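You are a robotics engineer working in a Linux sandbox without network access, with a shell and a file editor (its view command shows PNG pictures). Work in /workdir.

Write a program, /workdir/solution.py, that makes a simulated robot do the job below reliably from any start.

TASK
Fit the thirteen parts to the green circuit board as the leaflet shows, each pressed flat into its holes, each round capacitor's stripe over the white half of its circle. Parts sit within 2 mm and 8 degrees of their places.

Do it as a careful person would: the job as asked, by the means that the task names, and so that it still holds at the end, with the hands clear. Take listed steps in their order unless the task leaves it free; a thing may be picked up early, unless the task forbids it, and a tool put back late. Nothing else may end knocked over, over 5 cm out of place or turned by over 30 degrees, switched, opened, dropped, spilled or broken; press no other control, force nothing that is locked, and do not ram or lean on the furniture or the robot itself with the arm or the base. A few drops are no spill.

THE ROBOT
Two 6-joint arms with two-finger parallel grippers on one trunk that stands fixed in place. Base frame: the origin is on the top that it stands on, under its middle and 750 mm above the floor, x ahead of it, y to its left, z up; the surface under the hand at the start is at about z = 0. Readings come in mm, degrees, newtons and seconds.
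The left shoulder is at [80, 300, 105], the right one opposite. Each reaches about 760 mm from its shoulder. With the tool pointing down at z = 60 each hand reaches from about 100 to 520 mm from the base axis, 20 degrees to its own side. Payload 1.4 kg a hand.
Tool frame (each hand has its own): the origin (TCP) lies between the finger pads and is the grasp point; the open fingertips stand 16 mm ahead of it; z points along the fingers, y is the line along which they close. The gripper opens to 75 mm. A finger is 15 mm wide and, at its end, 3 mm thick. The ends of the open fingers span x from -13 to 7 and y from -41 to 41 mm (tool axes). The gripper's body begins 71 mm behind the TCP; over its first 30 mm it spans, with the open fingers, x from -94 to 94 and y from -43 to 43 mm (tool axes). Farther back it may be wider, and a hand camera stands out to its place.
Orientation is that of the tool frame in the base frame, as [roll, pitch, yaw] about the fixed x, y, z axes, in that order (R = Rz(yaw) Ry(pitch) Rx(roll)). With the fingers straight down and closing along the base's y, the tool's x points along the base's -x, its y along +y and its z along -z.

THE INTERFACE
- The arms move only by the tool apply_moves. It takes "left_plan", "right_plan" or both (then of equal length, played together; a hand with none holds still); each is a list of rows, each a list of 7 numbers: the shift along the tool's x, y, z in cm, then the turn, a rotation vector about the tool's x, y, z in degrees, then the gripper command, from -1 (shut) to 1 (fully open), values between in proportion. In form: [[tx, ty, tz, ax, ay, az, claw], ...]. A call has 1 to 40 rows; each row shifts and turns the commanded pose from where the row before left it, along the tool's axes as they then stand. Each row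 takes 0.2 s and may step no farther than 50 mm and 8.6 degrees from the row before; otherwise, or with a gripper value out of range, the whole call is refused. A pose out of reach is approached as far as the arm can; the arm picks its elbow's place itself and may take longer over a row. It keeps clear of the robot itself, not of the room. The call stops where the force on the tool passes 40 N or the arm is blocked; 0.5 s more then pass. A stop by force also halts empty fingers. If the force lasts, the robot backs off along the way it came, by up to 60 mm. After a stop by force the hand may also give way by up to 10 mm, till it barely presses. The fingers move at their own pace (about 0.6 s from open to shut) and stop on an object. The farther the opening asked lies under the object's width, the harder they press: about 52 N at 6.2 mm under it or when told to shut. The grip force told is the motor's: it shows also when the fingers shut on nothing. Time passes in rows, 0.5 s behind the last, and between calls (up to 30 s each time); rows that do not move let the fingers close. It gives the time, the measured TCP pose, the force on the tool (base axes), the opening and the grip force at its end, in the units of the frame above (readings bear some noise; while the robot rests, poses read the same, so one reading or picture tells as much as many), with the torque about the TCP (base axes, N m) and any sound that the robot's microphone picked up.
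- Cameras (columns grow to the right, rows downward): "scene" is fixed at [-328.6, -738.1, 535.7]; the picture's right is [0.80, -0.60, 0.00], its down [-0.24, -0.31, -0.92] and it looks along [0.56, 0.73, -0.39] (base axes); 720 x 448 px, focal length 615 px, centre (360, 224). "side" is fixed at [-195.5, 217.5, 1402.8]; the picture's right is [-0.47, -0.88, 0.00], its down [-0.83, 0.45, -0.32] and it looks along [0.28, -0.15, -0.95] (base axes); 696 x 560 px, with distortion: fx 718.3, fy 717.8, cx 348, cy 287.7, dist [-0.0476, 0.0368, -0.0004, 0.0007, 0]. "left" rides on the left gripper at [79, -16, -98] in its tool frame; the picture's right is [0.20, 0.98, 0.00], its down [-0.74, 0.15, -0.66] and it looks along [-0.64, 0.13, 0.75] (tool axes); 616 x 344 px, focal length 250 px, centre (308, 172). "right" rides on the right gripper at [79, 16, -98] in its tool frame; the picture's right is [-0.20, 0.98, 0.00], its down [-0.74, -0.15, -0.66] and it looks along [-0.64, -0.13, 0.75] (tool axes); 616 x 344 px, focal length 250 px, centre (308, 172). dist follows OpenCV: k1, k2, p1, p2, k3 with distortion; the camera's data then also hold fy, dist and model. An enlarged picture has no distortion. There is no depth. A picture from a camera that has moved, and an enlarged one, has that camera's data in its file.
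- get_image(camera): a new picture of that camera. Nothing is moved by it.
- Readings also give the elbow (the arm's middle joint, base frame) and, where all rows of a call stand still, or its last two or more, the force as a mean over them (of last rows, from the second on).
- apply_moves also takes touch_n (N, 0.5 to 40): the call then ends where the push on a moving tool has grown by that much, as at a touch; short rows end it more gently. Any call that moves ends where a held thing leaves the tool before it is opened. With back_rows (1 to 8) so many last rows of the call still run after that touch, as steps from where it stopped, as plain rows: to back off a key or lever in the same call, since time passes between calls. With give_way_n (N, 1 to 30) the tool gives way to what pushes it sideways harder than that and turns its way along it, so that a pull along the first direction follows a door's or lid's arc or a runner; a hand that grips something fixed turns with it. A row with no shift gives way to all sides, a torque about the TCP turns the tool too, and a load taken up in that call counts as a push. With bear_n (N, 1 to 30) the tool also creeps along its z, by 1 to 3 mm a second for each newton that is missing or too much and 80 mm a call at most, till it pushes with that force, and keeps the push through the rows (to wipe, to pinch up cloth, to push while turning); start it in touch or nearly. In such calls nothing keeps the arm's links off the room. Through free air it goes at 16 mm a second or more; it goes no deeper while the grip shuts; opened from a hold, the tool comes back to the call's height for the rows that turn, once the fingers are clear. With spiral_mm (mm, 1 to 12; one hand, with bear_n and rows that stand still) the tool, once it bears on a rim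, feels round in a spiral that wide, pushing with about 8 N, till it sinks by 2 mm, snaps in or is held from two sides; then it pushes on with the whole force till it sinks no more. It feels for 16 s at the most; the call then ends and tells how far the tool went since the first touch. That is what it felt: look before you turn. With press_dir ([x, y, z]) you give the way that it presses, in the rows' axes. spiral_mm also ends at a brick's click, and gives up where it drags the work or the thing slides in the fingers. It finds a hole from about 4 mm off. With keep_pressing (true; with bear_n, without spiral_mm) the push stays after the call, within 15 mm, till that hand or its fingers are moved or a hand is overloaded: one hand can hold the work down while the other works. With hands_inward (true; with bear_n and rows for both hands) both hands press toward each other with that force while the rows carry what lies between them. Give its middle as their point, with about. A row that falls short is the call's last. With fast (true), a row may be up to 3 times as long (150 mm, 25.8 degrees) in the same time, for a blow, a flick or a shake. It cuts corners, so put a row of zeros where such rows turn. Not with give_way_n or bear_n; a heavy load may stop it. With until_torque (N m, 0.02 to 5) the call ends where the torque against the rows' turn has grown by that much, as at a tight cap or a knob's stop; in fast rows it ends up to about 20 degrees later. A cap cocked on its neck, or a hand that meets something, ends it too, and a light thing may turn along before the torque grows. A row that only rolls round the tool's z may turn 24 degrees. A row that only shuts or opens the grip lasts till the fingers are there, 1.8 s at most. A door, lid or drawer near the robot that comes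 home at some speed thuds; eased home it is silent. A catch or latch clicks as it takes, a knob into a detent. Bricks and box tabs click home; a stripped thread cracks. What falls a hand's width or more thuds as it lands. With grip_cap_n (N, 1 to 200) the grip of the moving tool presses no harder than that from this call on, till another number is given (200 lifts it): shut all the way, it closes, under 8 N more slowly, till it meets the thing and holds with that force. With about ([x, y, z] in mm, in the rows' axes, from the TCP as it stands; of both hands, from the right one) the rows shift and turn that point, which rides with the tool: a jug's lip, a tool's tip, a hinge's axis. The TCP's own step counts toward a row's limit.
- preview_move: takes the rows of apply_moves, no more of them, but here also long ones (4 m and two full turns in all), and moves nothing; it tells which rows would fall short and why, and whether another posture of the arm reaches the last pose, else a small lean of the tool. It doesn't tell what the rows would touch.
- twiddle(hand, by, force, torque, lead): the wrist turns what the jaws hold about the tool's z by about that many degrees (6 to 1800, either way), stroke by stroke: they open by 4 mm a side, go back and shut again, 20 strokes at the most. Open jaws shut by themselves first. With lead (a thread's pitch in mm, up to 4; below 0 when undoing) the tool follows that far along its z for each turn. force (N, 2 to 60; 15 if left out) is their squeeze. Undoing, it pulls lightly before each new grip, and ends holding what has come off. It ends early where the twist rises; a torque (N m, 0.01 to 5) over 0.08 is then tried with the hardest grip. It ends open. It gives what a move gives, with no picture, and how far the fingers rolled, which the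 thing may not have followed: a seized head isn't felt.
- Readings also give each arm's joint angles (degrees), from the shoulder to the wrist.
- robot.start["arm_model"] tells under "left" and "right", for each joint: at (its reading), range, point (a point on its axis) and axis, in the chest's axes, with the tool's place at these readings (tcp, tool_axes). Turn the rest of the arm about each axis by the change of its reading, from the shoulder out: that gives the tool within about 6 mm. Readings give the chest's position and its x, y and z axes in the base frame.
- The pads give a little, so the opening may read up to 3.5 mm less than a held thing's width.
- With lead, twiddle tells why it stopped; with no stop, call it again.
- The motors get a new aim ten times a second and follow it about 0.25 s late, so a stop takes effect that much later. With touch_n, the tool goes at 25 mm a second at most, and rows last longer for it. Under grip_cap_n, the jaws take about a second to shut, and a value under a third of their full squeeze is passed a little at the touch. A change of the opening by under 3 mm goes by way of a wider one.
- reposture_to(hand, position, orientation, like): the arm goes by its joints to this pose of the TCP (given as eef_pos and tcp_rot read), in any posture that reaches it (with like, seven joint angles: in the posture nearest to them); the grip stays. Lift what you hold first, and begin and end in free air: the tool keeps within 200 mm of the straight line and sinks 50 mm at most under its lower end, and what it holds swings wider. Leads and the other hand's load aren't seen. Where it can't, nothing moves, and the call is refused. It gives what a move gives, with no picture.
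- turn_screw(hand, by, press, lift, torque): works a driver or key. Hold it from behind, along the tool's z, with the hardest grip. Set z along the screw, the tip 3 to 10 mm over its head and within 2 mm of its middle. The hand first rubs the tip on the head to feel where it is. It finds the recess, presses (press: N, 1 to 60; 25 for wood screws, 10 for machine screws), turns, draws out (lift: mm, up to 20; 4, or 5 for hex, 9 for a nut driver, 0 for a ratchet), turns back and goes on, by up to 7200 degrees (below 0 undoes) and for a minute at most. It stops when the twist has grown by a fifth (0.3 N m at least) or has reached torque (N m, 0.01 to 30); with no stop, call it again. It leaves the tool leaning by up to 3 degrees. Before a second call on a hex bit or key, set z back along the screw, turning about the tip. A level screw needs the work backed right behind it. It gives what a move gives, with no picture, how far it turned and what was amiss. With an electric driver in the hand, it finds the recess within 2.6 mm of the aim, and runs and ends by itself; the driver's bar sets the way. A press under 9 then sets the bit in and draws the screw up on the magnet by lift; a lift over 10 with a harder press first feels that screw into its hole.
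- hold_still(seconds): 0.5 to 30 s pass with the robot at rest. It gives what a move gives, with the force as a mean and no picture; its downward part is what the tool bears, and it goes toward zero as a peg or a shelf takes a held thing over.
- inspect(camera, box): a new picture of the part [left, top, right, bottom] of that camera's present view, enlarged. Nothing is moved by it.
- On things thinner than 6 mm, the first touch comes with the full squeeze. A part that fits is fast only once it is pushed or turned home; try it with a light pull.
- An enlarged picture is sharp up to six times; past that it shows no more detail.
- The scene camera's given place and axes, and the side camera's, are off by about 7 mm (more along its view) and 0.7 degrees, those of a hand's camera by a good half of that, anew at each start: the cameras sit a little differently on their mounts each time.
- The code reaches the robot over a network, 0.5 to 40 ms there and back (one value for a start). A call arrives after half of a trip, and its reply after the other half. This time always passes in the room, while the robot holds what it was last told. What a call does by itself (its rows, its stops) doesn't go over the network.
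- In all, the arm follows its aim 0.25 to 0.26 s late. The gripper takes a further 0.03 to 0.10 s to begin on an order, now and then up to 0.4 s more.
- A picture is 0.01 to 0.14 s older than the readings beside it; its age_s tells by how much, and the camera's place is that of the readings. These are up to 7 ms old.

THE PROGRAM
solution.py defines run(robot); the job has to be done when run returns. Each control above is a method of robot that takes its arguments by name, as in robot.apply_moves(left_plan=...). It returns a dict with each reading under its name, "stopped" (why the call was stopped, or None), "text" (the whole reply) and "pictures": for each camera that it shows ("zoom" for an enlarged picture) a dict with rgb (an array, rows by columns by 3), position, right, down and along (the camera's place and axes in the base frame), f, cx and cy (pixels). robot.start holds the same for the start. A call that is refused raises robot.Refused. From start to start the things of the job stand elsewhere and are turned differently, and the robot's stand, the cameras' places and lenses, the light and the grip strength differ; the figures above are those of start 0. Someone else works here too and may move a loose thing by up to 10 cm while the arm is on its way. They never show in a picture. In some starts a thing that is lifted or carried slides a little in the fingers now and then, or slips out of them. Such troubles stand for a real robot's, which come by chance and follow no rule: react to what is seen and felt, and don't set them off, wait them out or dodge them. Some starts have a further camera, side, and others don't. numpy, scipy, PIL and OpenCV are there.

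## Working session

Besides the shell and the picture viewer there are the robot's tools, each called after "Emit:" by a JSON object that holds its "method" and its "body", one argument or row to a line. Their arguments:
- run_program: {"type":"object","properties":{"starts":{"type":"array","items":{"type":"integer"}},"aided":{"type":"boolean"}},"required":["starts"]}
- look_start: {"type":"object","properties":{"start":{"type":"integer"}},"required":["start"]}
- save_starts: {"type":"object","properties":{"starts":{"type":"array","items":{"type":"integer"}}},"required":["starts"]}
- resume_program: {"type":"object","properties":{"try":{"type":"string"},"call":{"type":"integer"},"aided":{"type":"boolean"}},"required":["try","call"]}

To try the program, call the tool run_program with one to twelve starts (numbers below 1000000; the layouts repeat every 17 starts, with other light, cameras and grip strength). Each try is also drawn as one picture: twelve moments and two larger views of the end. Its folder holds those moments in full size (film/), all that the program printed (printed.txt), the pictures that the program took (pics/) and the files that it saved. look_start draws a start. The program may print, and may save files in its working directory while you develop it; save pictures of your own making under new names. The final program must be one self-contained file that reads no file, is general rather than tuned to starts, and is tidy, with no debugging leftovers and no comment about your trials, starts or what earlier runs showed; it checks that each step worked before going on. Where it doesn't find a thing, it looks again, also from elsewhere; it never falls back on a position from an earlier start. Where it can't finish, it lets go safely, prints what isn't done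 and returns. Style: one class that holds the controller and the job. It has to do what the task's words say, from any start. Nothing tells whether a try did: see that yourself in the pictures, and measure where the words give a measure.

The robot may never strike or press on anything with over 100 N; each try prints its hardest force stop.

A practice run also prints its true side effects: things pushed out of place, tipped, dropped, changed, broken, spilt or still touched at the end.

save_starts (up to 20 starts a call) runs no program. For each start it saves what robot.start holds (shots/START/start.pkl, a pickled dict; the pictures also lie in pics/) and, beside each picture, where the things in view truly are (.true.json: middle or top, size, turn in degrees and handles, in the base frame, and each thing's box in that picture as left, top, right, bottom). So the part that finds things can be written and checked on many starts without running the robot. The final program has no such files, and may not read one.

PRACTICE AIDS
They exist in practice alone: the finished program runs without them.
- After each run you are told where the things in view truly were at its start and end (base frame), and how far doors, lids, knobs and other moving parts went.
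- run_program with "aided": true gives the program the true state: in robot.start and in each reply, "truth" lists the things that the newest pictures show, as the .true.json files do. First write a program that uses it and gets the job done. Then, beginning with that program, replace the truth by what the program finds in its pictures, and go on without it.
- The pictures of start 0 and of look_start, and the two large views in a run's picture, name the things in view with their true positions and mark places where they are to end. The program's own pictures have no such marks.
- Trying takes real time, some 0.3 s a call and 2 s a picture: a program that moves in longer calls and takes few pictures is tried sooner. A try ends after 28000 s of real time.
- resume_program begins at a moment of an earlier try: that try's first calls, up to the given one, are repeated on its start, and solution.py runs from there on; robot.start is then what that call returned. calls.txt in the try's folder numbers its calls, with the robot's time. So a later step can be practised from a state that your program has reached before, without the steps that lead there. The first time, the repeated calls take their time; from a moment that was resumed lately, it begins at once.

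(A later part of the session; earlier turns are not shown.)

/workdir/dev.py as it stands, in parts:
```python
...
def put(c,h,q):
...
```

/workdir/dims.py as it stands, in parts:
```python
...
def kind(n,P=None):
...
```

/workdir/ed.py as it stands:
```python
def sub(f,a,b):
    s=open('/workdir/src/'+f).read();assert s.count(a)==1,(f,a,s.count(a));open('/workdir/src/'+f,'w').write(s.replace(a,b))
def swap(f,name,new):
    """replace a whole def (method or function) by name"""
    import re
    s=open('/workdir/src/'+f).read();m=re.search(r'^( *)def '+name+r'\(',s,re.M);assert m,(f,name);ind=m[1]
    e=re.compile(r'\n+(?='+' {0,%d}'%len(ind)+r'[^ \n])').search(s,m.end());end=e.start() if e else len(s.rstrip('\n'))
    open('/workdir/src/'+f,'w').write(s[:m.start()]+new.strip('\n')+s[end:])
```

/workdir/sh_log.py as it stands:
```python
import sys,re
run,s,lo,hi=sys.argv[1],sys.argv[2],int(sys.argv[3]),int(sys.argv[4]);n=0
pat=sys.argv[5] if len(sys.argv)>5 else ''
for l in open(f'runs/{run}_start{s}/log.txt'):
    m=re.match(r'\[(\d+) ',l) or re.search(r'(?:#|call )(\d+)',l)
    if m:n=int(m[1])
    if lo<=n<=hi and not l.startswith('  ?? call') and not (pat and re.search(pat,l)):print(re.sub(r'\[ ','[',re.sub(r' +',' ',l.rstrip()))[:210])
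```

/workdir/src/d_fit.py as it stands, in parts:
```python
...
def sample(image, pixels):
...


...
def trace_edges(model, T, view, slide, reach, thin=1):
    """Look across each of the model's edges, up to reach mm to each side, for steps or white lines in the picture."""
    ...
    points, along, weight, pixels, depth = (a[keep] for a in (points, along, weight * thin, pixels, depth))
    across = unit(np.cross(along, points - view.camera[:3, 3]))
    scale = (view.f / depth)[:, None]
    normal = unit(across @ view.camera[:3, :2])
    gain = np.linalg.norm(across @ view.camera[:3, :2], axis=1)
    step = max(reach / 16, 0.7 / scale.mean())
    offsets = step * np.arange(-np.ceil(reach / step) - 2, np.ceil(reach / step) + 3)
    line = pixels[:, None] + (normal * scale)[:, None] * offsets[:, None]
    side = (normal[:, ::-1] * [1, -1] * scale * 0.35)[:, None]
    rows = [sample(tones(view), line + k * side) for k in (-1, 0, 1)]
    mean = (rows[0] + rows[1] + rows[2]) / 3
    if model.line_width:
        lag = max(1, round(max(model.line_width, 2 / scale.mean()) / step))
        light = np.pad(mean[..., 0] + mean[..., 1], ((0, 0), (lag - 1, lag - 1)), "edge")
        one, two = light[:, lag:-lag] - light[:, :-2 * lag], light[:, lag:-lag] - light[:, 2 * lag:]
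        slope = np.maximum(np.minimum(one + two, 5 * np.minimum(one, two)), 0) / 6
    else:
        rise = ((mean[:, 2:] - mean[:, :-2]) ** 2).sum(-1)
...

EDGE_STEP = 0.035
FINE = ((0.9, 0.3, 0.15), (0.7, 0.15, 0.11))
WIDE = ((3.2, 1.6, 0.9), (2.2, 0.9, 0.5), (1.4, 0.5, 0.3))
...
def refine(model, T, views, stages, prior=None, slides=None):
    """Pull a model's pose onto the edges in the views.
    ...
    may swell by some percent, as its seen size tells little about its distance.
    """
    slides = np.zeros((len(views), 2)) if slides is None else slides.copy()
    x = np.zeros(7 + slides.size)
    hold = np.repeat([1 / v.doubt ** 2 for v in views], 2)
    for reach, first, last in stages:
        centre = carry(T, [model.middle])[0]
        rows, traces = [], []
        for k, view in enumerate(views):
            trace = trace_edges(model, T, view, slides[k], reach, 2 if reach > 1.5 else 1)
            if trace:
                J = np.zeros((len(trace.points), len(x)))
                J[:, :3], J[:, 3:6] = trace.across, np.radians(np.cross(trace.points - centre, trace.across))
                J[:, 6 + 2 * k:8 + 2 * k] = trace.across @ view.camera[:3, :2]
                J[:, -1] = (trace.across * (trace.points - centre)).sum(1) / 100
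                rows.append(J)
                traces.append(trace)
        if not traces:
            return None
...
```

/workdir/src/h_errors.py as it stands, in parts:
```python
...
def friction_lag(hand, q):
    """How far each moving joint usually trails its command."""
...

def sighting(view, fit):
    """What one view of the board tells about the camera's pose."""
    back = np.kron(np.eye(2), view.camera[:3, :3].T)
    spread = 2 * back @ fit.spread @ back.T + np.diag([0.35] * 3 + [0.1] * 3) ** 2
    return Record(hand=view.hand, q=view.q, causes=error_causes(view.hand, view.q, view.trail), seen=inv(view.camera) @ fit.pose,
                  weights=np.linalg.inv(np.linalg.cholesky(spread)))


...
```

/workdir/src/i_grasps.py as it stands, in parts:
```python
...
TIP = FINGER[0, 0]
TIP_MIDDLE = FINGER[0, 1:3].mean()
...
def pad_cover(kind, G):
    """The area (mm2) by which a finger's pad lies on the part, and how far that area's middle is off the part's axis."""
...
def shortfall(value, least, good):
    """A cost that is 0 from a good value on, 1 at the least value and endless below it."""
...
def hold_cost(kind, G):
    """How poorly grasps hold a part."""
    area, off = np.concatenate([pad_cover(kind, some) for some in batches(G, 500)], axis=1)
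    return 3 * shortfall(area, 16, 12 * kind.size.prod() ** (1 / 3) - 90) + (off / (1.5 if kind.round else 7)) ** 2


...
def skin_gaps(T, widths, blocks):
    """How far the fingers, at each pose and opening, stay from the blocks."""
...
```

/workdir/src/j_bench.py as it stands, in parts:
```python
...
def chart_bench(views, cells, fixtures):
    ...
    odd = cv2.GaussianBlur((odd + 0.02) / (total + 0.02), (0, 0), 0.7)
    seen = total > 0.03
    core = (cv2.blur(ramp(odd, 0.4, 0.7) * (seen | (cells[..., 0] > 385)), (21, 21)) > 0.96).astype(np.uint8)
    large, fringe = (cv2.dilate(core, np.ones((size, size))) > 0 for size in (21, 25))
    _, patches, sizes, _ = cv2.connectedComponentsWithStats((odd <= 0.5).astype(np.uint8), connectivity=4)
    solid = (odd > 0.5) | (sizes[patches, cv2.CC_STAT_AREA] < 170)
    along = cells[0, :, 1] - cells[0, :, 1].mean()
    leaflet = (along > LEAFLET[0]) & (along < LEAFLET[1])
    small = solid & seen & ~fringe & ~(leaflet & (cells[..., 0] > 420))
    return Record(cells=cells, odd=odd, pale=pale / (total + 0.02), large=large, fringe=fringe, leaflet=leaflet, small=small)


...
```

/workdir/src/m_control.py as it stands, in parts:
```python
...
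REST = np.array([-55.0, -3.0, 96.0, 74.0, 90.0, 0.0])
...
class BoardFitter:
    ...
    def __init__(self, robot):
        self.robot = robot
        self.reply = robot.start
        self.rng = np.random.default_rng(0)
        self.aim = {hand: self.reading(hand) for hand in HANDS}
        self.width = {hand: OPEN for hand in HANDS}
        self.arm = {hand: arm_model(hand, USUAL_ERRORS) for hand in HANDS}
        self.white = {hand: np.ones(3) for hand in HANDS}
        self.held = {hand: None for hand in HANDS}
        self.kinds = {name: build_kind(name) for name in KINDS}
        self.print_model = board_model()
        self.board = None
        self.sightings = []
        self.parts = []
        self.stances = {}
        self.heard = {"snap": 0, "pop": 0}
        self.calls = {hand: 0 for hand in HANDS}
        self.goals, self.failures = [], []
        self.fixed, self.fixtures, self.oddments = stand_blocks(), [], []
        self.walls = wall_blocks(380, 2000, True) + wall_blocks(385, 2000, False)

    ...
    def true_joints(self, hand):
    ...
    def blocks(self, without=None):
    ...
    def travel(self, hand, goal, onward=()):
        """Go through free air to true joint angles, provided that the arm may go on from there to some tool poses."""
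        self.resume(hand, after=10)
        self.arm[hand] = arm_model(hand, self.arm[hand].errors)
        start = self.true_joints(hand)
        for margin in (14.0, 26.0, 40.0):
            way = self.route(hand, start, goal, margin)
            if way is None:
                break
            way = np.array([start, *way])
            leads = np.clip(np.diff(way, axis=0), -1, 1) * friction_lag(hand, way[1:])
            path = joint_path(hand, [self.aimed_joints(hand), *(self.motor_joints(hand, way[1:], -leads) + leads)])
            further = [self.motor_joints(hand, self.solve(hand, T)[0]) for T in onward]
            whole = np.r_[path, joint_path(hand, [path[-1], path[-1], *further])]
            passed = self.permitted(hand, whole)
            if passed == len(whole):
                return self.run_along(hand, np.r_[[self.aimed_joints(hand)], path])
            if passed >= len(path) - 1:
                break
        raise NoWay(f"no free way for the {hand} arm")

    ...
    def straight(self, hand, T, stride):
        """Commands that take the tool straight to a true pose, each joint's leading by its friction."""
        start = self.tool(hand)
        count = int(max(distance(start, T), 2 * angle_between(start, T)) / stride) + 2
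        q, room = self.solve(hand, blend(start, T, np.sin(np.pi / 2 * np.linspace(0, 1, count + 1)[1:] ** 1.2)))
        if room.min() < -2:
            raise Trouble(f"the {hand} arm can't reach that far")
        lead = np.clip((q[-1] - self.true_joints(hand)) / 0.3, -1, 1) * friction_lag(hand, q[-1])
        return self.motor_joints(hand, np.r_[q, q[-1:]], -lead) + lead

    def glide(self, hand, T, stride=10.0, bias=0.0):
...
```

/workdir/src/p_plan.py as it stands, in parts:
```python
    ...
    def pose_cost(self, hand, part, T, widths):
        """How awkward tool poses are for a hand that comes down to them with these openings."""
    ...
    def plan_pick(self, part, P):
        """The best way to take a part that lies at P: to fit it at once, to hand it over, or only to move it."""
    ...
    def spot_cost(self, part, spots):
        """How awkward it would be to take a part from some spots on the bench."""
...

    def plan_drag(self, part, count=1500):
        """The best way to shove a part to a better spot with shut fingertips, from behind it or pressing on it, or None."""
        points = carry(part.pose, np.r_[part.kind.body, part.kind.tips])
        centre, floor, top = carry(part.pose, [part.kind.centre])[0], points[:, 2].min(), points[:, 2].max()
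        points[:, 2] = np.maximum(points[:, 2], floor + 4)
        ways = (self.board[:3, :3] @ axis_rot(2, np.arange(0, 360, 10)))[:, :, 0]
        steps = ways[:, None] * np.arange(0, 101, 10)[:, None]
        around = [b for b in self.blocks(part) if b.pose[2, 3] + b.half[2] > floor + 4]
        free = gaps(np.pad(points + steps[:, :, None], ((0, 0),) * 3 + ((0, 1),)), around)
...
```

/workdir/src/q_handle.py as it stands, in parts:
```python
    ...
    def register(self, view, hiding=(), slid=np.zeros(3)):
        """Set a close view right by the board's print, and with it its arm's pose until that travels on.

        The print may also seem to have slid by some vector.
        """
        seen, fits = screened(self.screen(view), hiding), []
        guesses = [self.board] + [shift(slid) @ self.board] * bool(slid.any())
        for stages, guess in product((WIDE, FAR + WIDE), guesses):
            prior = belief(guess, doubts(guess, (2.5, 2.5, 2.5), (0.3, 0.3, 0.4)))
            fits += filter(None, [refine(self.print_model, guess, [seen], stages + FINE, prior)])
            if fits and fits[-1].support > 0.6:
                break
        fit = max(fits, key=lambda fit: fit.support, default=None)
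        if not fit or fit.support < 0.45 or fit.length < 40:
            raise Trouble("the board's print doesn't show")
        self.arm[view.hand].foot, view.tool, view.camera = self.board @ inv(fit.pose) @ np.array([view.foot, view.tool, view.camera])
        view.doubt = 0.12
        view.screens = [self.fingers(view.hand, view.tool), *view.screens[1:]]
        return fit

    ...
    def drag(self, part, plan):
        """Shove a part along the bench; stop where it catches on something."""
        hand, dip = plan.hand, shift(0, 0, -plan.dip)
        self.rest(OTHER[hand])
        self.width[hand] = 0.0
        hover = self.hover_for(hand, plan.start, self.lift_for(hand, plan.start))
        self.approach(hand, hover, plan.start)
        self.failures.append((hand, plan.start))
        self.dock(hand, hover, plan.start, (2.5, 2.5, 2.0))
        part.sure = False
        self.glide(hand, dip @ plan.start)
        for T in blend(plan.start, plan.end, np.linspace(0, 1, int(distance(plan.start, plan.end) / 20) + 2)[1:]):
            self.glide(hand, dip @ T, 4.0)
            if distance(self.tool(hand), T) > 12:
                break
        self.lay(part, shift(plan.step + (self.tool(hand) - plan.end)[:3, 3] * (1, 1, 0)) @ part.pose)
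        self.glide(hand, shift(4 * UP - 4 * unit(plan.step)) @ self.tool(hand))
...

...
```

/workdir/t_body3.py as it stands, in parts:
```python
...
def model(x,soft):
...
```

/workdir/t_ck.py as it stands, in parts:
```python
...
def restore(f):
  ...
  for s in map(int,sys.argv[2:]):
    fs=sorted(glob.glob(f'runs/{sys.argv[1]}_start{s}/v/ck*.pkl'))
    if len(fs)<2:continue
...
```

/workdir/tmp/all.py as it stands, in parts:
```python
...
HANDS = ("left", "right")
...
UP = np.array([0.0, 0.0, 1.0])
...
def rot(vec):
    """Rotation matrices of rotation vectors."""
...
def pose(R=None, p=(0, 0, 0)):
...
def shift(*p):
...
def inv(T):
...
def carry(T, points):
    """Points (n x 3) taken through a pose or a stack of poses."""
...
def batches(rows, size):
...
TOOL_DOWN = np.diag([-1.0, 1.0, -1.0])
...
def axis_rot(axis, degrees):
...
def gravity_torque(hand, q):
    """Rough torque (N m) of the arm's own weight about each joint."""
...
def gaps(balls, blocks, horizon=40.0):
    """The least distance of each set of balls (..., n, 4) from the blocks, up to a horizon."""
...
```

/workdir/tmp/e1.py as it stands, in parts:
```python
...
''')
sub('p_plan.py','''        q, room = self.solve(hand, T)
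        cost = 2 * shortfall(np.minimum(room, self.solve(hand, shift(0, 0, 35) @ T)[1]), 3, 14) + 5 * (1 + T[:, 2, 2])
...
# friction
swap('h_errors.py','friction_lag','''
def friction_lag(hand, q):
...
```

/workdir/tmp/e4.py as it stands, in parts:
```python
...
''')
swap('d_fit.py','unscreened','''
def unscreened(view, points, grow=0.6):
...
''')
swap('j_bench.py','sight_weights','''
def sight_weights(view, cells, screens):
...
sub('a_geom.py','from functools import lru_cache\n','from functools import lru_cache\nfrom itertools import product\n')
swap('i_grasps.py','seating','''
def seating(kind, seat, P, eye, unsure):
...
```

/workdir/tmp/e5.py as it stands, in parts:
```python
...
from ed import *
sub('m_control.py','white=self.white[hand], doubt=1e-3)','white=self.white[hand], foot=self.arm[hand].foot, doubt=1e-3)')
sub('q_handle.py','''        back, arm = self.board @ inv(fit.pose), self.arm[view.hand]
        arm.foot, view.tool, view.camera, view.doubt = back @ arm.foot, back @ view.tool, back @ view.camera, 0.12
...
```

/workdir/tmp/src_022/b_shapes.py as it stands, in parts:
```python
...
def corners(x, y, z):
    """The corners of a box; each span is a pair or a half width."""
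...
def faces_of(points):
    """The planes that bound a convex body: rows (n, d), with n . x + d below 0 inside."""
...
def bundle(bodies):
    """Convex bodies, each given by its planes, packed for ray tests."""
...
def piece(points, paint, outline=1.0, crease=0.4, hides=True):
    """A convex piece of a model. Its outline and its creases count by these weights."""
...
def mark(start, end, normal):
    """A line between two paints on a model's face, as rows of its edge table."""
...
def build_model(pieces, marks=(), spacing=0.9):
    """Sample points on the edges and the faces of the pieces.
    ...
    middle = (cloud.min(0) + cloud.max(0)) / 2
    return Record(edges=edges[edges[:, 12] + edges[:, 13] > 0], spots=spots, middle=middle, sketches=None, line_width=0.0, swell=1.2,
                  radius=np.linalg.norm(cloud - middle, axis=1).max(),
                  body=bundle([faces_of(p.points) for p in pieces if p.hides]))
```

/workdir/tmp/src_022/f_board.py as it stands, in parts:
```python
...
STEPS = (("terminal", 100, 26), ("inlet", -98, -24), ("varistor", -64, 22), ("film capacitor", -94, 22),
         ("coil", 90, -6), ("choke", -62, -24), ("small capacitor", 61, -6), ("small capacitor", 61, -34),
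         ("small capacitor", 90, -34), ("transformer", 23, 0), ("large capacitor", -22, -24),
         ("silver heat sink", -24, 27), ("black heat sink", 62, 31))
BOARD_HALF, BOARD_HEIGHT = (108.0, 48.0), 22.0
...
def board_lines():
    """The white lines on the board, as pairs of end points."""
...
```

```bash
cd /workdir && export OMP_NUM_THREADS=1 && python3 - <<'E'
from ed import *
sub('d_fit.py','''    side = (normal[:, ::-1] * [1, -1] * scale * 0.35)[:, None]
''','''    glaring = sample(view.rgb, pixels[:, None] + (normal * scale)[:, None] * [[-1.0], [1.0]]).min((1, 2)) > GLARE
    weight = weight * np.where(glaring, 0.3, 1.0)
    side = (normal[:, ::-1] * [1, -1] * scale * 0.35)[:, None]
''')
sub('d_fit.py','EDGE_STEP = 0.035\n','EDGE_STEP, GLARE = 0.035, 232\n')
E
(python3 t_sil.py 027 56 57 58 59 > tmp/s1.txt &  python3 t_sil.py 027 61 62 > tmp/s2.txt; wait); cat tmp/s1.txt tmp/s2.txt
```

```text
56 241 silver [205. 539.   5.] near sup 0.61 col 0.13 score 253 len 860
56 287 nothin [ 306. -307.   20.] FALSE sup 0.37 col 0.06 score 21 len 791
56 1577 silver [131. -99.   8.] near sup 0.62 col 0.27 score 290 len 828
57 261 silver [347. 308.   6.] near sup 0.54 col 0.21 score 212 len 857
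58 253 silver [365. 139.   6.] near sup 0.53 col 0.25 score 220 len 868
58 296 nothin [181. 253.  20.] FALSE sup 0.37 col 0.17 score 24 len 736
59 282 silver [276. 610.  19.] near sup 0.63 col 0.00 score 227 len 826
59 1518 silver [188. -77.   6.] near sup 0.55 col 0.08 score 188 len 883
61 228 silver [180. 306.   6.] near sup 0.55 col 0.20 score 223 len 867
62 228 nothin [435. 301.  16.] FALSE sup 0.55 col 0.04 score 127 len 636
62 234 silver [372. 285.  10.] near sup 0.65 col 0.11 score 200 len 598
62 292 silver [283. -19.  13.] near sup 0.58 col 0.11 score 204 len 795
62 324 nothin [447. 236.  21.] FALSE sup 0.43 col 0.10 score 51 len 517
62 344 nothin [458. 249.  13.] FALSE sup 0.40 col -0.10 score 15 len 797
62 361 nothin [441. 295.   6.] FALSE sup 0.42 col -0.21 score 21 len 716
62 369 nothin [431. 302.  16.] FALSE sup 0.52 col 0.23 score 123 len 597
62 1284 nothin [439. 261.  17.] FALSE sup 0.46 col 0.08 score 64 len 511
62 1290 nothin [373. 286.   8.] near sup 0.47 col 0.09 score 78 len 511
62 1307 nothin [440. 232.  25.] FALSE sup 0.41 col 0.08 score 36 len 446
62 1399 nothin [445. 269.  16.] FALSE sup 0.38 col 0.11 score 25 len 612
62 1405 nothin [373. 285.   8.] near sup 0.51 col 0.11 score 122 len 617
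62 1419 nothin [478. 231.  16.] FALSE sup 0.49 col -0.01 score 65 len 493
62 1513 nothin [372. 285.  10.] near sup 0.56 col 0.07 score 143 len 617
62 1718 nothin [ 319. -348.   19.] FALSE sup 0.41 col 0.09 score 43 len 713
62 1750 silver [372. 283.  12.] FALSE sup 0.42 col 0.15 score 75 len 571
62 1767 nothin [477.  72.  20.] FALSE sup 0.46 col -0.10 score 49 len 609
62 1775 nothin [511. 334.  16.] FALSE sup 0.45 col -0.02 score 37 len 456
```

```bash
cd /workdir && export OMP_NUM_THREADS=1 && python3 sh_log.py 027 56 1200 1406 'land|trail|preview' | cut -c1-165 | head -90
```

```text
 #1205 fit [-0.28 -0.19 -0.43 8.71 0.7 3.58] sup 0.85 col 0.71 len 148 swell 0.3
[1205 1628s cpu 144] hand_over right cost 2.0 taken tip [-1.9 0.5 13.5] z [0. 0. -1.]
 !! call 1208 apply_moves stopped: stopped in row 3 (right hand): the held thing left the tool; the commanded pose is now the measured one | time_s: 1638.9 ; left_ee
 TROUBLE NoWay the small capacitor has left the right fingers @ ['advance', 'bring', 'bring', 'hand_over', 'hand_over', 'travel', 'run_along']
[1220 1657s cpu 145] examine [237. -134. 96.] nothing 2
[1220 1657s cpu 145] survey [236.86 -133.97 95.66]
[1239 1686s cpu 146] scanned 5
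[1245 1691s cpu 148] examine [183. -144. 0.] nothing 2
[1252 1698s cpu 149] examine [309. -243. 0.] small capacitor [310. -245. 6.] up [0.17 0.99 -0.01] sup 0.63 col 0.66 score 141 lead 60.3
[1258 1704s cpu 150] examine [390. -159. 0.] black heat sink [384. -155. 10.] up [0.45 0.89 0.09] sup 0.63 col 0.95 score 488 lead 32.6
[1258 1704s cpu 150] surveyed, lacking [] oddments 5
 plan right cost 2.1 at [311. -247. 6.] up [0.17 0.99 -0.01] tip [-0.6 -3.7 4.5] lean 0 open 27
[1258 1704s cpu 151] pick
 #1261 fit [-1.26 -0.3 0.1 2.4 0.1 -0.49] sup 0.75 col 0.60 len 161 swell -0.2
 grasp opening 11.1 of 12.6 force 57
 #1268 fit [-0.04 -0.21 0.06 -1.92 -0.21 0.01] sup 0.79 col 0.57 len 123 swell -0.1
[1268 1723s cpu 152] hand_over right cost 2.0 taken tip [0. 0. 15.] z [0. 0. -1.]
 #1272 fit [0. -0.19 -0.02 -1.07 0.3 -0.08] sup 0.81 col 0.60 len 123 swell 0.0
 #1275 fit [2.24 -0.32 2.2 0.01 0.21 -0.76] sup 0.82 col 0.27 len 108 swell -0.4
 #1277 fit [3.17 -1.48 2.44 0.48 0.68 -0.93] sup 0.84 col 0.24 len 106 swell -0.1
 TROUBLE Trouble the left fingers did not get to their place @ ['advance', 'bring', 'bring', 'hand_over', 'hand_over', 'dock', 'dock']
[1281 1745s cpu 153] hand_over right cost 2.0 taken tip [0. 0. 15.] z [0. 0. -1.]
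 #1287 fit [0.01 -0.27 -0.03 0.64 0.08 0.05] sup 0.80 col 0.62 len 123 swell 0.1
 #1290 fit [1.45 1.67 1.23 -0.17 0.29 -0.7 ] sup 0.84 col 0.22 len 119 swell -0.3
 #1292 fit [2.44 1.09 1.47 0.07 0.94 -0.85] sup 0.83 col 0.20 len 113 swell -0.1
 grasp opening 11.1 of 12.6 force 57
 #1301 fit [-0.37 0.27 -0.5 0.12 0.23 0.12] sup 0.84 col 0.31 len 105 swell 0.2
[1301 1778s cpu 155] present left
 #1306 fit [0.05 0.27 -0.01 0.19 0.11 -0.04] sup 0.87 col 0.26 len 105 swell 0.1
 roll #1309 [0.01 0.01 -0.04] sup 0.80 col 0.32 slides [0. -0. 0.47 -1.04]
 PRESENTED turn [-0.05 0.02 -0.19]
[1309 1792s cpu 156] insert left tip [0.1 -0.8 14.1] z [0.01 -0. -1. ]
 #1315 fit [0.03 0.22 -0.02 0.34 -0.05 0.92] sup 0.80 col 0.34 len 106 swell 0.3
 #1315 board left [-0.23 -1.37 -0.11 -0.06 -0.06 -0.18] sup 0.65 len 74 dist 173
 #1317 fit [0.01 0.22 -0.04 0.31 0.01 0.81] sup 0.77 col 0.36 len 106 swell 0.3
 lookouts 70 [0.43 0.42 0.39]
 #1320 fit [0.03 0.24 -0.02 0.25 0.07 0.61] sup 0.78 col 0.37 len 106 swell 0.3
 #1321 fit [2.8 0.82 -0.89 -2.02 0.25 1.26] sup 0.60 col 0.99 len 61 swell -0.5
 across depth -2.83 side 0.15 turn [0.04 0.12 -0. ]
 #1326 fit [0.09 -0.04 0.1 0.03 -0.32 0.14] sup 0.74 col 0.37 len 107 swell -1.4
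 TROUBLE Trouble the board's print doesn't show @ ['advance', 'bring', 'bring', 'insert', 'insert', 'line_up', 'line_up', 'regard_site', 'register', 'register']
[1327 1816s cpu 157] insert left tip [1.2 -2. 11.7] z [0. -0. -1.]
 #1332 fit [-0.03 -0.11 0.03 0.26 0.01 0.96] sup 0.79 col 0.33 len 107 swell -1.3
 #1332 board left [-0.42 -2.14 -0.2 -0.25 -0.17 0.22] sup 0.67 len 87 dist 174
 #1334 fit [-0.03 -0.13 0.04 0.3 -0.09 0.83] sup 0.80 col 0.35 len 107 swell -1.5
 lookouts 70 [0.48 0.41 0.33]
 #1337 fit [-0. -0.11 0.05 0.31 0.12 0.68] sup 0.78 col 0.37 len 107 swell -1.3
 #1338 fit [0.46 -0.22 -0.09 0.84 -0.22 -0.85] sup 0.60 col 0.98 len 71 swell -1.1
 across depth -0.38 side 0.18 turn [0.14 0.07 -0. ]
 #1343 fit [0.09 -0.1 0.12 0.13 -0.32 0.58] sup 0.78 col 0.36 len 107 swell -1.6
 TROUBLE Trouble the board's print doesn't show @ ['advance', 'bring', 'bring', 'insert', 'insert', 'line_up', 'line_up', 'regard_site', 'register', 'register']
[1344 1836s cpu 158] insert left tip [1.3 -2.1 11.5] z [0. 0. -1.]
 #1351 fit [-0. -0.15 0.06 0.3 0.11 1.21] sup 0.80 col 0.36 len 107 swell -1.4
 #1351 board left [-0.57 -1.57 -0.27 -0.23 -0.14 0.1 ] sup 0.67 len 85 dist 173
 #1353 fit [-0.03 -0.12 0.03 0.22 -0.05 0.78] sup 0.79 col 0.36 len 107 swell -1.4
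 lookouts 70 [0.43 0.38 0.37]
 #1356 fit [-0.05 -0.14 0.02 0.22 -0.1 1.04] sup 0.79 col 0.37 len 107 swell -1.5
 #1357 fit [0.18 -0.32 -0.1 2.1 -0.23 -1.97] sup 0.70 col 0.90 len 68 swell -1.6
 across depth -0.06 side 0.18 turn [0.27 0.33 -0. ]
 #1364 fit [0.1 -0.11 0.12 0.21 -0.4 0.98] sup 0.76 col 0.36 len 107 swell -1.5
 #1365 fit [-0.08 -0.33 -0.03 1.33 0.19 -1.29] sup 0.64 col 0.89 len 74 swell -1.5
 across depth 0.15 side 0.13 turn [0.31 0.29 -0. ]
 #1368 fit [0.12 -0.05 0.12 0.11 -0.19 0.51] sup 0.78 col 0.34 len 107 swell -1.4
 #1369 fit [0.39 -0.3 -0.14 0.55 -0.08 -0.51] sup 0.68 col 0.91 len 74 swell -1.5
 across depth -0.29 side 0.21 turn [0.08 0.1 -0. ]
 line_up calls 12 miss 0.62 way 4.9 bias [0.08 0.02 -0.35 -0.15 0.13 0.11]
 press 5.0 kin [0.98 -0.96 0.63 -0.2 -0.04 -0.67] F [0.5, -0.4, 2.3]
 #1372 fit [0.09 -0.1 0.12 0.18 -0.31 0.52] sup 0.80 col 0.29 len 107 swell -1.6
 TROUBLE Trouble the board's print doesn't show @ ['advance', 'bring', 'bring', 'insert', 'insert', 'push_home', 'regard_site', 'register', 'register']
[1373 1867s cpu 160] insert left tip [1.2 -2. 11.6] z [0. 0. -1.]
 #1379 fit [0.02 -0.14 0.07 0.25 0.18 1.24] sup 0.80 col 0.35 len 107 swell -1.4
 #1379 board left [-0.29 -1.7 -0.5 -0.23 -0.15 0.12] sup 0.68 len 85 dist 173
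 #1381 fit [-0.05 -0.11 0.02 0.23 -0.14 1.01] sup 0.78 col 0.34 len 107 swell -1.4
 lookouts 70 [0.42 0.37 0.34]
 #1384 fit [-0.03 -0.12 0.04 0.25 -0.05 1.1 ] sup 0.78 col 0.38 len 107 swell -1.4
 #1385 fit [0.48 -0.32 -0.02 -5.44 -0.46 1.68] sup 0.64 col 0.93 len 65 swell -1.2
 across depth -0.21 side 0.25 turn [0.04 0.17 -0. ]
 #1390 fit [0.17 -0.09 0.17 0.1 0.01 1.13] sup 0.79 col 0.38 len 107 swell -1.4
 #1391 fit [0.29 0.03 0.03 0.37 0.11 0.97] sup 0.57 col 0.91 len 69 swell -1.1
 across depth -0.26 side 0.08 turn [-0.33 -0.21 -0. ]
 line_up calls 6 miss 0.46 way 3.6 bias [0.05 -0.2 -0.15 -0.1 0.21 -0.11]
 !! call 1393 heard snap
 press 5.0 kin [0.14 -0.76 -0.07 -0.18 -0.36 -0.12] F [1.6, 0.8, 3.6]
 press 14.0 kin [0.36 -0.61 0.08 -0.15 -0.3 -0.13] F [0.2, 0.8, 15.4]
[1397 1894s cpu 162] measure
 #1403 board left [0.41 -1.12 -0.03 0. 0.07 0.18] sup 0.60 len 75 dist 234
 #1406 board left [0.3 -1.09 0.15 0.15 0.05 0.12] sup 0.84 len 99 dist 196
 roll #1406 [-0. -0. -0.02] sup 0.69 col 0.42 slides [0. -0.02 -0.02 0.01]
 MEASURED small capacitor [0.21 0.24 -0.4 0.22 0.08 -1.03]
[1406 1904s cpu 162] done small capacitor
```

```bash
cd /workdir && export OMP_NUM_THREADS=1 && python3 sh_log.py 027 56 1525 1580 'land|trail|preview' | cut -c1-165 | head -40; grep -h "stopped\|strain A" runs/028_start74/log.txt | cut -c1-220 | head -12; cat t_bo.py | head -40
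```

```text
 #1531 fit [0.99 -0.12 0.86 0.13 0.34 -0.7 ] sup 0.58 col 0.37 len 250 swell -0.4
[1531 2079s cpu 183] insert right tip [0.3 -0.1 20. ] z [-0.5 -0. -0.86]
 #1537 fit [-0.13 -0.38 -0.1 1.38 -0.7 -0.83] sup 0.55 col 0.11 len 254 swell -0.4
 #1537 fit [-0.17 -0.38 -0.04 1.36 -0.72 -0.82] sup 0.55 col 0.10 len 254 swell -0.3
 #1539 fit [-0.01 -0.37 -0.03 1.77 0.18 -0.73] sup 0.52 col -0.06 len 255 swell -0.6
 #1539 fit [-0.07 -0.38 0.08 1.77 0.19 -0.74] sup 0.52 col -0.07 len 254 swell -0.5
 lookouts 62 [0.77 0.75 0.69]
 #1542 fit [0.03 -0.12 0.01 0.84 -0.01 -0.45] sup 0.50 col -0.07 len 254 swell -0.5
 #1542 fit [-0.03 -0.14 0.1 0.89 -0.03 -0.46] sup 0.50 col -0.08 len 254 swell -0.5
 #1543 board left [0.83 0.23 1.15 0.01 -0.37 -0.16] sup 0.90 len 236 dist 261
 #1543 fit [0.23 -0.34 0. 0.21 -0.37 -0.2 ] sup 0.55 col -0.37 len 237 swell -1.3
 across depth -0.41 side 0.08 turn [0.4 -0.17 0.05]
 #1552 fit [-0.09 -0.33 -0.06 2.03 -0.85 -0.72] sup 0.54 col -0.06 len 252 swell -0.9
 #1552 fit [-0.18 -0.35 0.09 2.03 -0.89 -0.71] sup 0.54 col -0.07 len 252 swell -0.8
 #1553 fit [-0.4 0.29 0.07 -0.5 -0.96 0.05] sup 0.52 col -0.66 len 214 swell -1.3
 across depth 0.41 side 0.08 turn [-0.04 0.31 0.48]
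 #1556 fit [0.03 -0.17 0.01 1.31 0.16 -0.53] sup 0.50 col -0.09 len 252 swell -0.4
 #1556 fit [-0.01 -0.17 0.07 1.29 0.16 -0.54] sup 0.50 col -0.10 len 252 swell -0.3
 #1557 fit [-1.08 -0.18 0.09 0.17 -1.41 0.55] sup 0.51 col -0.63 len 210 swell -1.2
 across depth 0.70 side 0.73 turn [1.06 0.86 1.01]
 #1560 fit [0.33 -0.48 0.16 2.28 0.56 -0.84] sup 0.53 col -0.15 len 252 swell -0.6
 #1560 fit [0.27 -0.49 0.27 2.26 0.55 -0.83] sup 0.53 col -0.16 len 251 swell -0.5
 #1561 fit [0.11 -0.8 -0.04 -0.57 0.19 0.14] sup 0.51 col -0.45 len 229 swell -1.0
 across depth -0.66 side 0.26 turn [-0.03 0.45 0.11]
 TROUBLE Trouble the right arm can't reach that far @ ['advance', 'bring', 'bring', 'insert', 'insert', 'line_up', 'line_up', 'glide', 'glide', 'straight']
[1562 2116s cpu 188] put_down right
[1577 2136s cpu 190] examine [113. -84. 21.] silver heat sink [131. -99. 8.] up [0. -1. 0.01] sup 0.62 col 0.26 score 288 lead 161.2
 plan right cost 2.1 at [133. -100. 8.] up [0. -1. 0.01] tip [-0. 6. 18.] lean 0 open 50
[1577 2136s cpu 191] pick
 #1580 fit [0.61 0.2 0.13 -0.73 0.96 -0.55] sup 0.59 col 0.30 len 383 swell -0.2
 grasp opening 34.9 of 36.0 force 57
   strain A 0 moved [1.53 0.2  2.49] turn [ 0.46  0.05 -0.06] F [2.5, -0.5, -30.9] M [0.22, -0.03, -0.09] open 34.1
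   strain A 1 moved [1.68 0.43 2.58] turn [ 0.47 -0.06 -0.04] F [2.7, -1.7, -29.3] M [0.21, -0.04, -0.05] open 34.1
   strain A 2 moved [1.44 0.06 2.78] turn [ 0.59 -0.05 -0.2 ] F [2.0, -0.8, -30.6] M [0.18, -0.12, -0.02] open 34.1
   strain A 3 moved [2.05 0.86 2.96] turn [ 0.49 -0.16 -0.  ] F [2.4, -1.5, -29.8] M [0.19, -0.11, -0.02] open 34.1
   strain A 0 moved [1.95 1.04 2.87] turn [0.46 0.4  0.24] F [1.5, -1.1, -30.6] M [0.03, 0.03, 0.02] open 35.2
   strain A 1 moved [1.63 0.52 2.85] turn [0.48 0.29 0.2 ] F [1.8, -1.4, -30.2] M [0.03, 0.06, 0.01] open 35.2
   strain A 2 moved [1.7  0.95 2.95] turn [0.48 0.29 0.22] F [1.5, -1.2, -28.8] M [0.05, 0.02, 0.05] open 35.2
   strain A 3 moved [1.5  0.56 3.13] turn [0.51 0.18 0.18] F [2.0, -1.4, -30.2] M [0.06, 0.1, 0.01] open 35.2
  !! call 238 apply_moves stopped: stopped in row 9 (right hand): the arm was blocked; the commanded pose is now the measured one | time_s: 338.1 ; left_eef_pos: [215.6, 527.8, 175.7] ; left_tcp_rot: [179.5, 15.8, -126.0
   strain trouble the right arm was stopped
   strain A 0 moved [1.1  0.18 0.15] turn [-0.59  0.86 -0.29] F [1.1, 0.8, 0.0] M [0.0, 0.02, 0.04] open 35.2
  !! call 242 apply_moves stopped: stopped in row 9 (right hand): the arm was blocked; the commanded pose is now the measured one | time_s: 342.1 ; left_eef_pos: [215.5, 527.8, 175.7] ; left_tcp_rot: [179.5, 15.8, -126.0
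from dev import *
from t_ex import load_view
M=board_model();ims=[]
for f in sorted(glob.glob(f'runs/{sys.argv[1]}_start*/v/bo*.pkl')):
    d=pickle.load(open(f,'rb'));v=load_view(d['view']);v.screens=d['screens'];B=d['board'];fits=[]
    for st in (WIDE,FAR+WIDE):
        fits.append(refine(M,B,[v],st+FINE,belief(B,doubts(B,(2.5,2.5,2.5),(.3,.3,.4)))))
    e=unit(v.camera[:3,3]-B[:3,3]);tag=f.split('start')[1].replace('/v/bo',':')[:-4]
    print(tag,len(d['args']),'el %.0f d %.0f'%(np.degrees(np.arcsin(e[2])),distance(v.camera,B)),[x and ('%.2f %.0f'%(x.support,x.length),untwist(inv(B)@x.pose)[:3].round(1).tolist()) for x in fits[:1]])
    if len(ims)<9 and hash(tag)%3==0:
        im=v.rgb[:,:,::-1].copy();x=fits[0]
        if x:
            p=carry(x.pose,M.edges[::2,:3]);ok=unscreened(v,p)
            for u in project(v,p[ok])[0]:cv2.circle(im,tuple(u.round().astype(int).tolist()),1,(0,0,255),-1)
        cv2.putText(im,tag,(3,14),0,.5,(0,255,255),1);ims.append(cv2.resize(im,(462,258)))
mont(ims,'tmp/a.png',3)
```

```bash
cd /workdir && export OMP_NUM_THREADS=1 && python3 - <<'E'
from ed import *
sub('j_bench.py','(cells[..., 0] > 420))','(cells[..., 0] > 400))')
# --- grasps
sub('i_grasps.py','3 * shortfall(area, 16, 12 * kind.size.prod() ** (1 / 3) - 90)','3 * shortfall(area, max(16, volume / 700), 12 * volume ** (1 / 3) - 90)')
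sub('i_grasps.py','''    area, off = np.concatenate([pad_cover(kind, some) for some in batches(G, 500)], axis=1)
''','''    area, off = np.concatenate([pad_cover(kind, some) for some in batches(G, 500)], axis=1)
    volume = kind.size.prod()
''')
# --- leads
sub('h_errors.py','''def sighting(view, fit):''','''def usual_lead(hand, q, way):
    """How far the joints' commands must lead for them to come to rest at q; each comes in its way, from -1 to 1."""
    return np.clip(way, -1, 1) * friction_lag(hand, q) - np.array([0, 0.03, 0.03, 0.11, 1.05, 0]) * gravity_torque(hand, q)


def sighting(view, fit):''')
sub('m_control.py','leads = np.clip(np.diff(way, axis=0), -1, 1) * friction_lag(hand, way[1:])','leads = usual_lead(hand, way[1:], np.diff(way, axis=0))')
sub('m_control.py','lead = np.clip((q[-1] - self.true_joints(hand)) / 0.3, -1, 1) * friction_lag(hand, q[-1])','lead = usual_lead(hand, q[-1], (q[-1] - self.true_joints(hand)) / 0.3)')
# --- rim layer
sub('b_shapes.py','sketches=None, line_width=0.0, swell=1.2,\n                  radius=','sketches=None, line_width=0.0, swell=1.2,\n                  layers=(), radius=')
sub('d_fit.py','''        for k, view in enumerate(views):
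            trace = trace_edges(model, T, view, slides[k], reach, 2 if reach > 1.5 else 1)
''','''        for (k, view), layer in product(enumerate(views), (model, *model.layers)):
            trace = trace_edges(layer, T, view, slides[k], reach, 2 if reach > 1.5 else 1)
''')
swap('f_board.py','board_model','''
def board_model(with_rim=False):
    """The board's print, and maybe its rim as a second layer."""
    lines, slab = board_lines(), corners(*np.add(BOARD_HALF, 0.1), (-1.6, 0))
    return Record(edges=np.concatenate([mark(*ends, UP) for ends in lines]), middle=np.zeros(3), lines=lines, line_width=0.8, swell=1e-3,
                  body=bundle([faces_of(slab - 0.1 * UP)]), layers=[build_model([piece(slab, "green", 0.6, 0.6)])] * with_rim)
''')
sub('m_control.py','        self.print_model = board_model()\n','        self.print_model, self.rimmed_model = board_model(), board_model(with_rim=True)\n')
sub('q_handle.py','refine(self.print_model, guess, [seen]','refine(self.rimmed_model, guess, [seen]')
sub('q_handle.py','or fit.length < 40:','or np.linalg.eigvalsh(np.linalg.inv(fit.spread)[:2, :2])[0] < 60:')
# --- no drags from on top
swap('p_plan.py','plan_drag','''
    def plan_drag(self, part, count=2500):
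        """The best way to shove a part to a better spot with shut fingertips, or None."""
        points = carry(part.pose, np.r_[part.kind.body, part.kind.tips])
        centre, floor = carry(part.pose, [part.kind.centre])[0], points[:, 2].min()
        points[:, 2] = np.maximum(points[:, 2], floor + 4)
        ways = (self.board[:3, :3] @ axis_rot(2, np.arange(0, 360, 10)))[:, :, 0]
        steps = ways[:, None] * np.arange(0, 81, 10)[:, None]
        around = [b for b in self.blocks(part) if b.pose[2, 3] + b.half[2] > floor + 4]
        free = gaps(np.pad(points + steps[:, :, None], ((0, 0),) * 3 + ((0, 1),)), around)
        open_way = np.logical_and.accumulate(free >= min(free[0, 0] - 0.8, 2.0), axis=1)
        costs = self.spot_cost(part, (centre + steps).reshape(-1, 3)).reshape(free.shape) + np.linalg.norm(steps, axis=-1) / 60
        costs = np.where(open_way, costs, np.inf)[:, 2:]
        k = np.flatnonzero(np.isfinite(costs.min(1)))
        if not len(k):
            return None
        k = k[self.rng.integers(len(k), size=count)]
        behind = ((centre - points) @ ways[k].T).max(0) + self.rng.uniform(4, 30, count)
        tips = np.c_[centre[:2] - ways[k, :2] * behind[:, None], floor + self.rng.uniform(3, 8, count)]
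        leans, yaws = (axis_rot(2, self.rng.uniform(0, 360, count)) for _ in range(2))
        R = rot(leans[:, :, 0] * self.rng.uniform(0, 55, (count, 1))) @ yaws @ TOOL_DOWN
        T, step = pose(R, tips) @ shift(-TIP_MIDDLE, 0, -TIP), steps[k, 2 + costs[k].argmin(1)]
        ends = pose(None, step + ways[k] * np.maximum(behind - part.kind.size.max() / 2, 0)[:, None]) @ T
        base = costs[k].min(1) + behind / 12 + shortfall(skin_gaps(T, 0, [part.block]), 2.0, 3.5)
        plans, shut = [], np.zeros(count)
        for hand in HANDS:
            cost = base + (self.pose_cost(hand, part, T, shut) + self.pose_cost(hand, part, ends, shut)) / 2
            best = np.argmin(cost)
            plans.append(Record(cost=cost[best], hand=hand, start=T[best], end=ends[best], step=step[best]))
        return min((plan for plan in plans if np.isfinite(plan.cost)), key=lambda plan: plan.cost, default=None)
''')
sub('q_handle.py','        hand, dip = plan.hand, shift(0, 0, -plan.dip)\n','        hand = plan.hand\n')
sub('q_handle.py','        self.glide(hand, dip @ plan.start)\n','')
sub('q_handle.py','self.glide(hand, dip @ T, 4.0)','self.glide(hand, T, 4.0)')
E
python3 t_bo.py 027 2>&1 | tail -3
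cat > t_pl2.py <<'E'
from t_ck import *
import time
for a in sys.argv[2:]:
    s=int(a)
    fs=sorted(glob.glob(f'runs/{sys.argv[1]}_start{s}/v/ck*.pkl'))
    c=restore(fs[1]);print('==',s,'board',c.board[:3,3])
    for h in HANDS:put(c,h,REST)
    for p in c.parts:
        p.slot=next(shift(u,v,0) for n,u,v in STEPS if n==p.kind.name);t=time.time();r=c.plan_pick(p,p.pose)
        if not r or r.cost>=20 or p.kind.name in('transformer',):
            d=None if r and r.cost<24 else c.plan_drag(p)
            print('  ',p.kind.name,carry(p.pose,[p.kind.centre])[0].round(),'uv',carry(inv(c.board)@p.pose,[p.kind.centre])[0].round()[:2],p.pose[2,:3],r and (r.hand,round(float(r.cost),1)),'drag',d and (d.hand,round(float(d.cost),1),d.step.round()),flush=True)
E
(python3 t_pl2.py 027 51 52 53 54 55 56 > tmp/s1.txt &  python3 t_pl2.py 027 57 58 59 60 61 62 > tmp/s2.txt; wait); cat tmp/s1.txt tmp/s2.txt
```

```text
62:1931 0 el 82 d 193 [None]
62:1938 0 el 59 d 208 [('0.92 16', [-0.0, -0.8, 0.1])]
62:1944 0 el 74 d 195 [None]
== 51 board [277.61 -70.06  21.83]
   film capacitor [ 98. 154.   6.] uv [-224. -180.] [ 1.   -0.   -0.03] None drag ('right', 4.5, array([-61., -35.,   0.]))
   transformer [340.  71.  23.] uv [-141.   63.] [ 0.01 -0.3   0.95] ('left', 0.5) drag None
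== 52 board [282.38  28.51  21.88]
   transformer [156. 111.  20.] uv [ -83. -126.] [0. 0. 1.] ('left', 0.0) drag None
== 53 board [275.51 131.92  22.13]
   transformer [ 71. 485.  20.] uv [-353. -204.] [-0.01  0.    1.  ] ('left', 1.6) drag None
== 54 board [275.39 132.38  21.86]
   terminal [325. -21.   4.] uv [154.  49.] [-1.   -0.02 -0.04] None drag ('right', 10.1, array([-20.,  -0.,   0.]))
   transformer [269. 275.  24.] uv [-143.   -6.] [ 0.38 -0.04  0.92] ('left', 0.2) drag None
== 55 board [271.13 426.28  22.4 ]
   transformer [337. 630.  29.] uv [-204.   64.] [ 0.   -0.01  1.  ] ('left', 0.2) drag None
== 56 board [278.92 174.4   21.94]
   transformer [137. 194.  22.] uv [ -17. -142.] [-0.  0.  1.] ('left', 0.9) drag None
== 57 board [268.68 -71.26  22.03]
   black heat sink [ 127. -395.    6.] uv [ 324. -143.] [ 0.01  1.   -0.  ] None drag ('right', 7.1, array([  0., -80.,   0.]))
   transformer [328. 151.  30.] uv [-222.   59.] [-0.  0.  1.] ('left', 0.2) drag None
   film capacitor [29. 70.  5.] uv [-142. -240.] [ 1.    0.   -0.01] None drag ('right', 12.7, array([ 61., -51.,   0.]))
   small capacitor [ 111. -229.    6.] uv [ 158. -159.] [-0.01 -1.   -0.02] None drag ('right', 15.3, array([-17., -10.,   0.]))
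== 58 board [274.06  24.17  21.89]
   transformer [350. 390.  19.] uv [-366.   72.] [0.   0.02 1.  ] ('left', 2.8) drag None
   varistor [ 37. 163.   3.] uv [-136. -238.] [ 1.    0.01 -0.01] None drag ('left', 5.9, array([ 61., -52.,   0.]))
== 59 board [283.07 332.69  21.88]
   transformer [320. 700.  18.] uv [-367.   38.] [0. 0. 1.] ('left', 1.3) drag None
   varistor [361. 369.   3.] uv [-36.  78.] [ 1.   -0.01 -0.  ] None drag ('left', 8.1, array([14., 79.,  0.]))
== 60 board [282.39  36.92  21.83]
   transformer [246. 448.  19.] uv [-411.  -32.] [0. 0. 1.] ('left', 0.1) drag None
== 61 board [271.27 176.52  22.05]
   varistor [372. 297.   4.] uv [-121.  100.] [ 1.    0.   -0.01] None drag ('left', 5.0, array([ -0., -20.,   0.]))
   transformer [296. 567.  20.] uv [-391.   23.] [-0.01  0.    1.  ] ('left', 0.0) drag None
== 62 board [278.65 131.69  21.85]
   transformer [366.  74.  20.] uv [58. 87.] [ 0.01 -0.    1.  ] ('left', 15.5) drag None
   silver heat sink [370. 284.  10.] uv [-152.   92.] [-0.49  0.87  0.  ] None drag ('left', 12.3, array([19.,  7.,  0.]))
```

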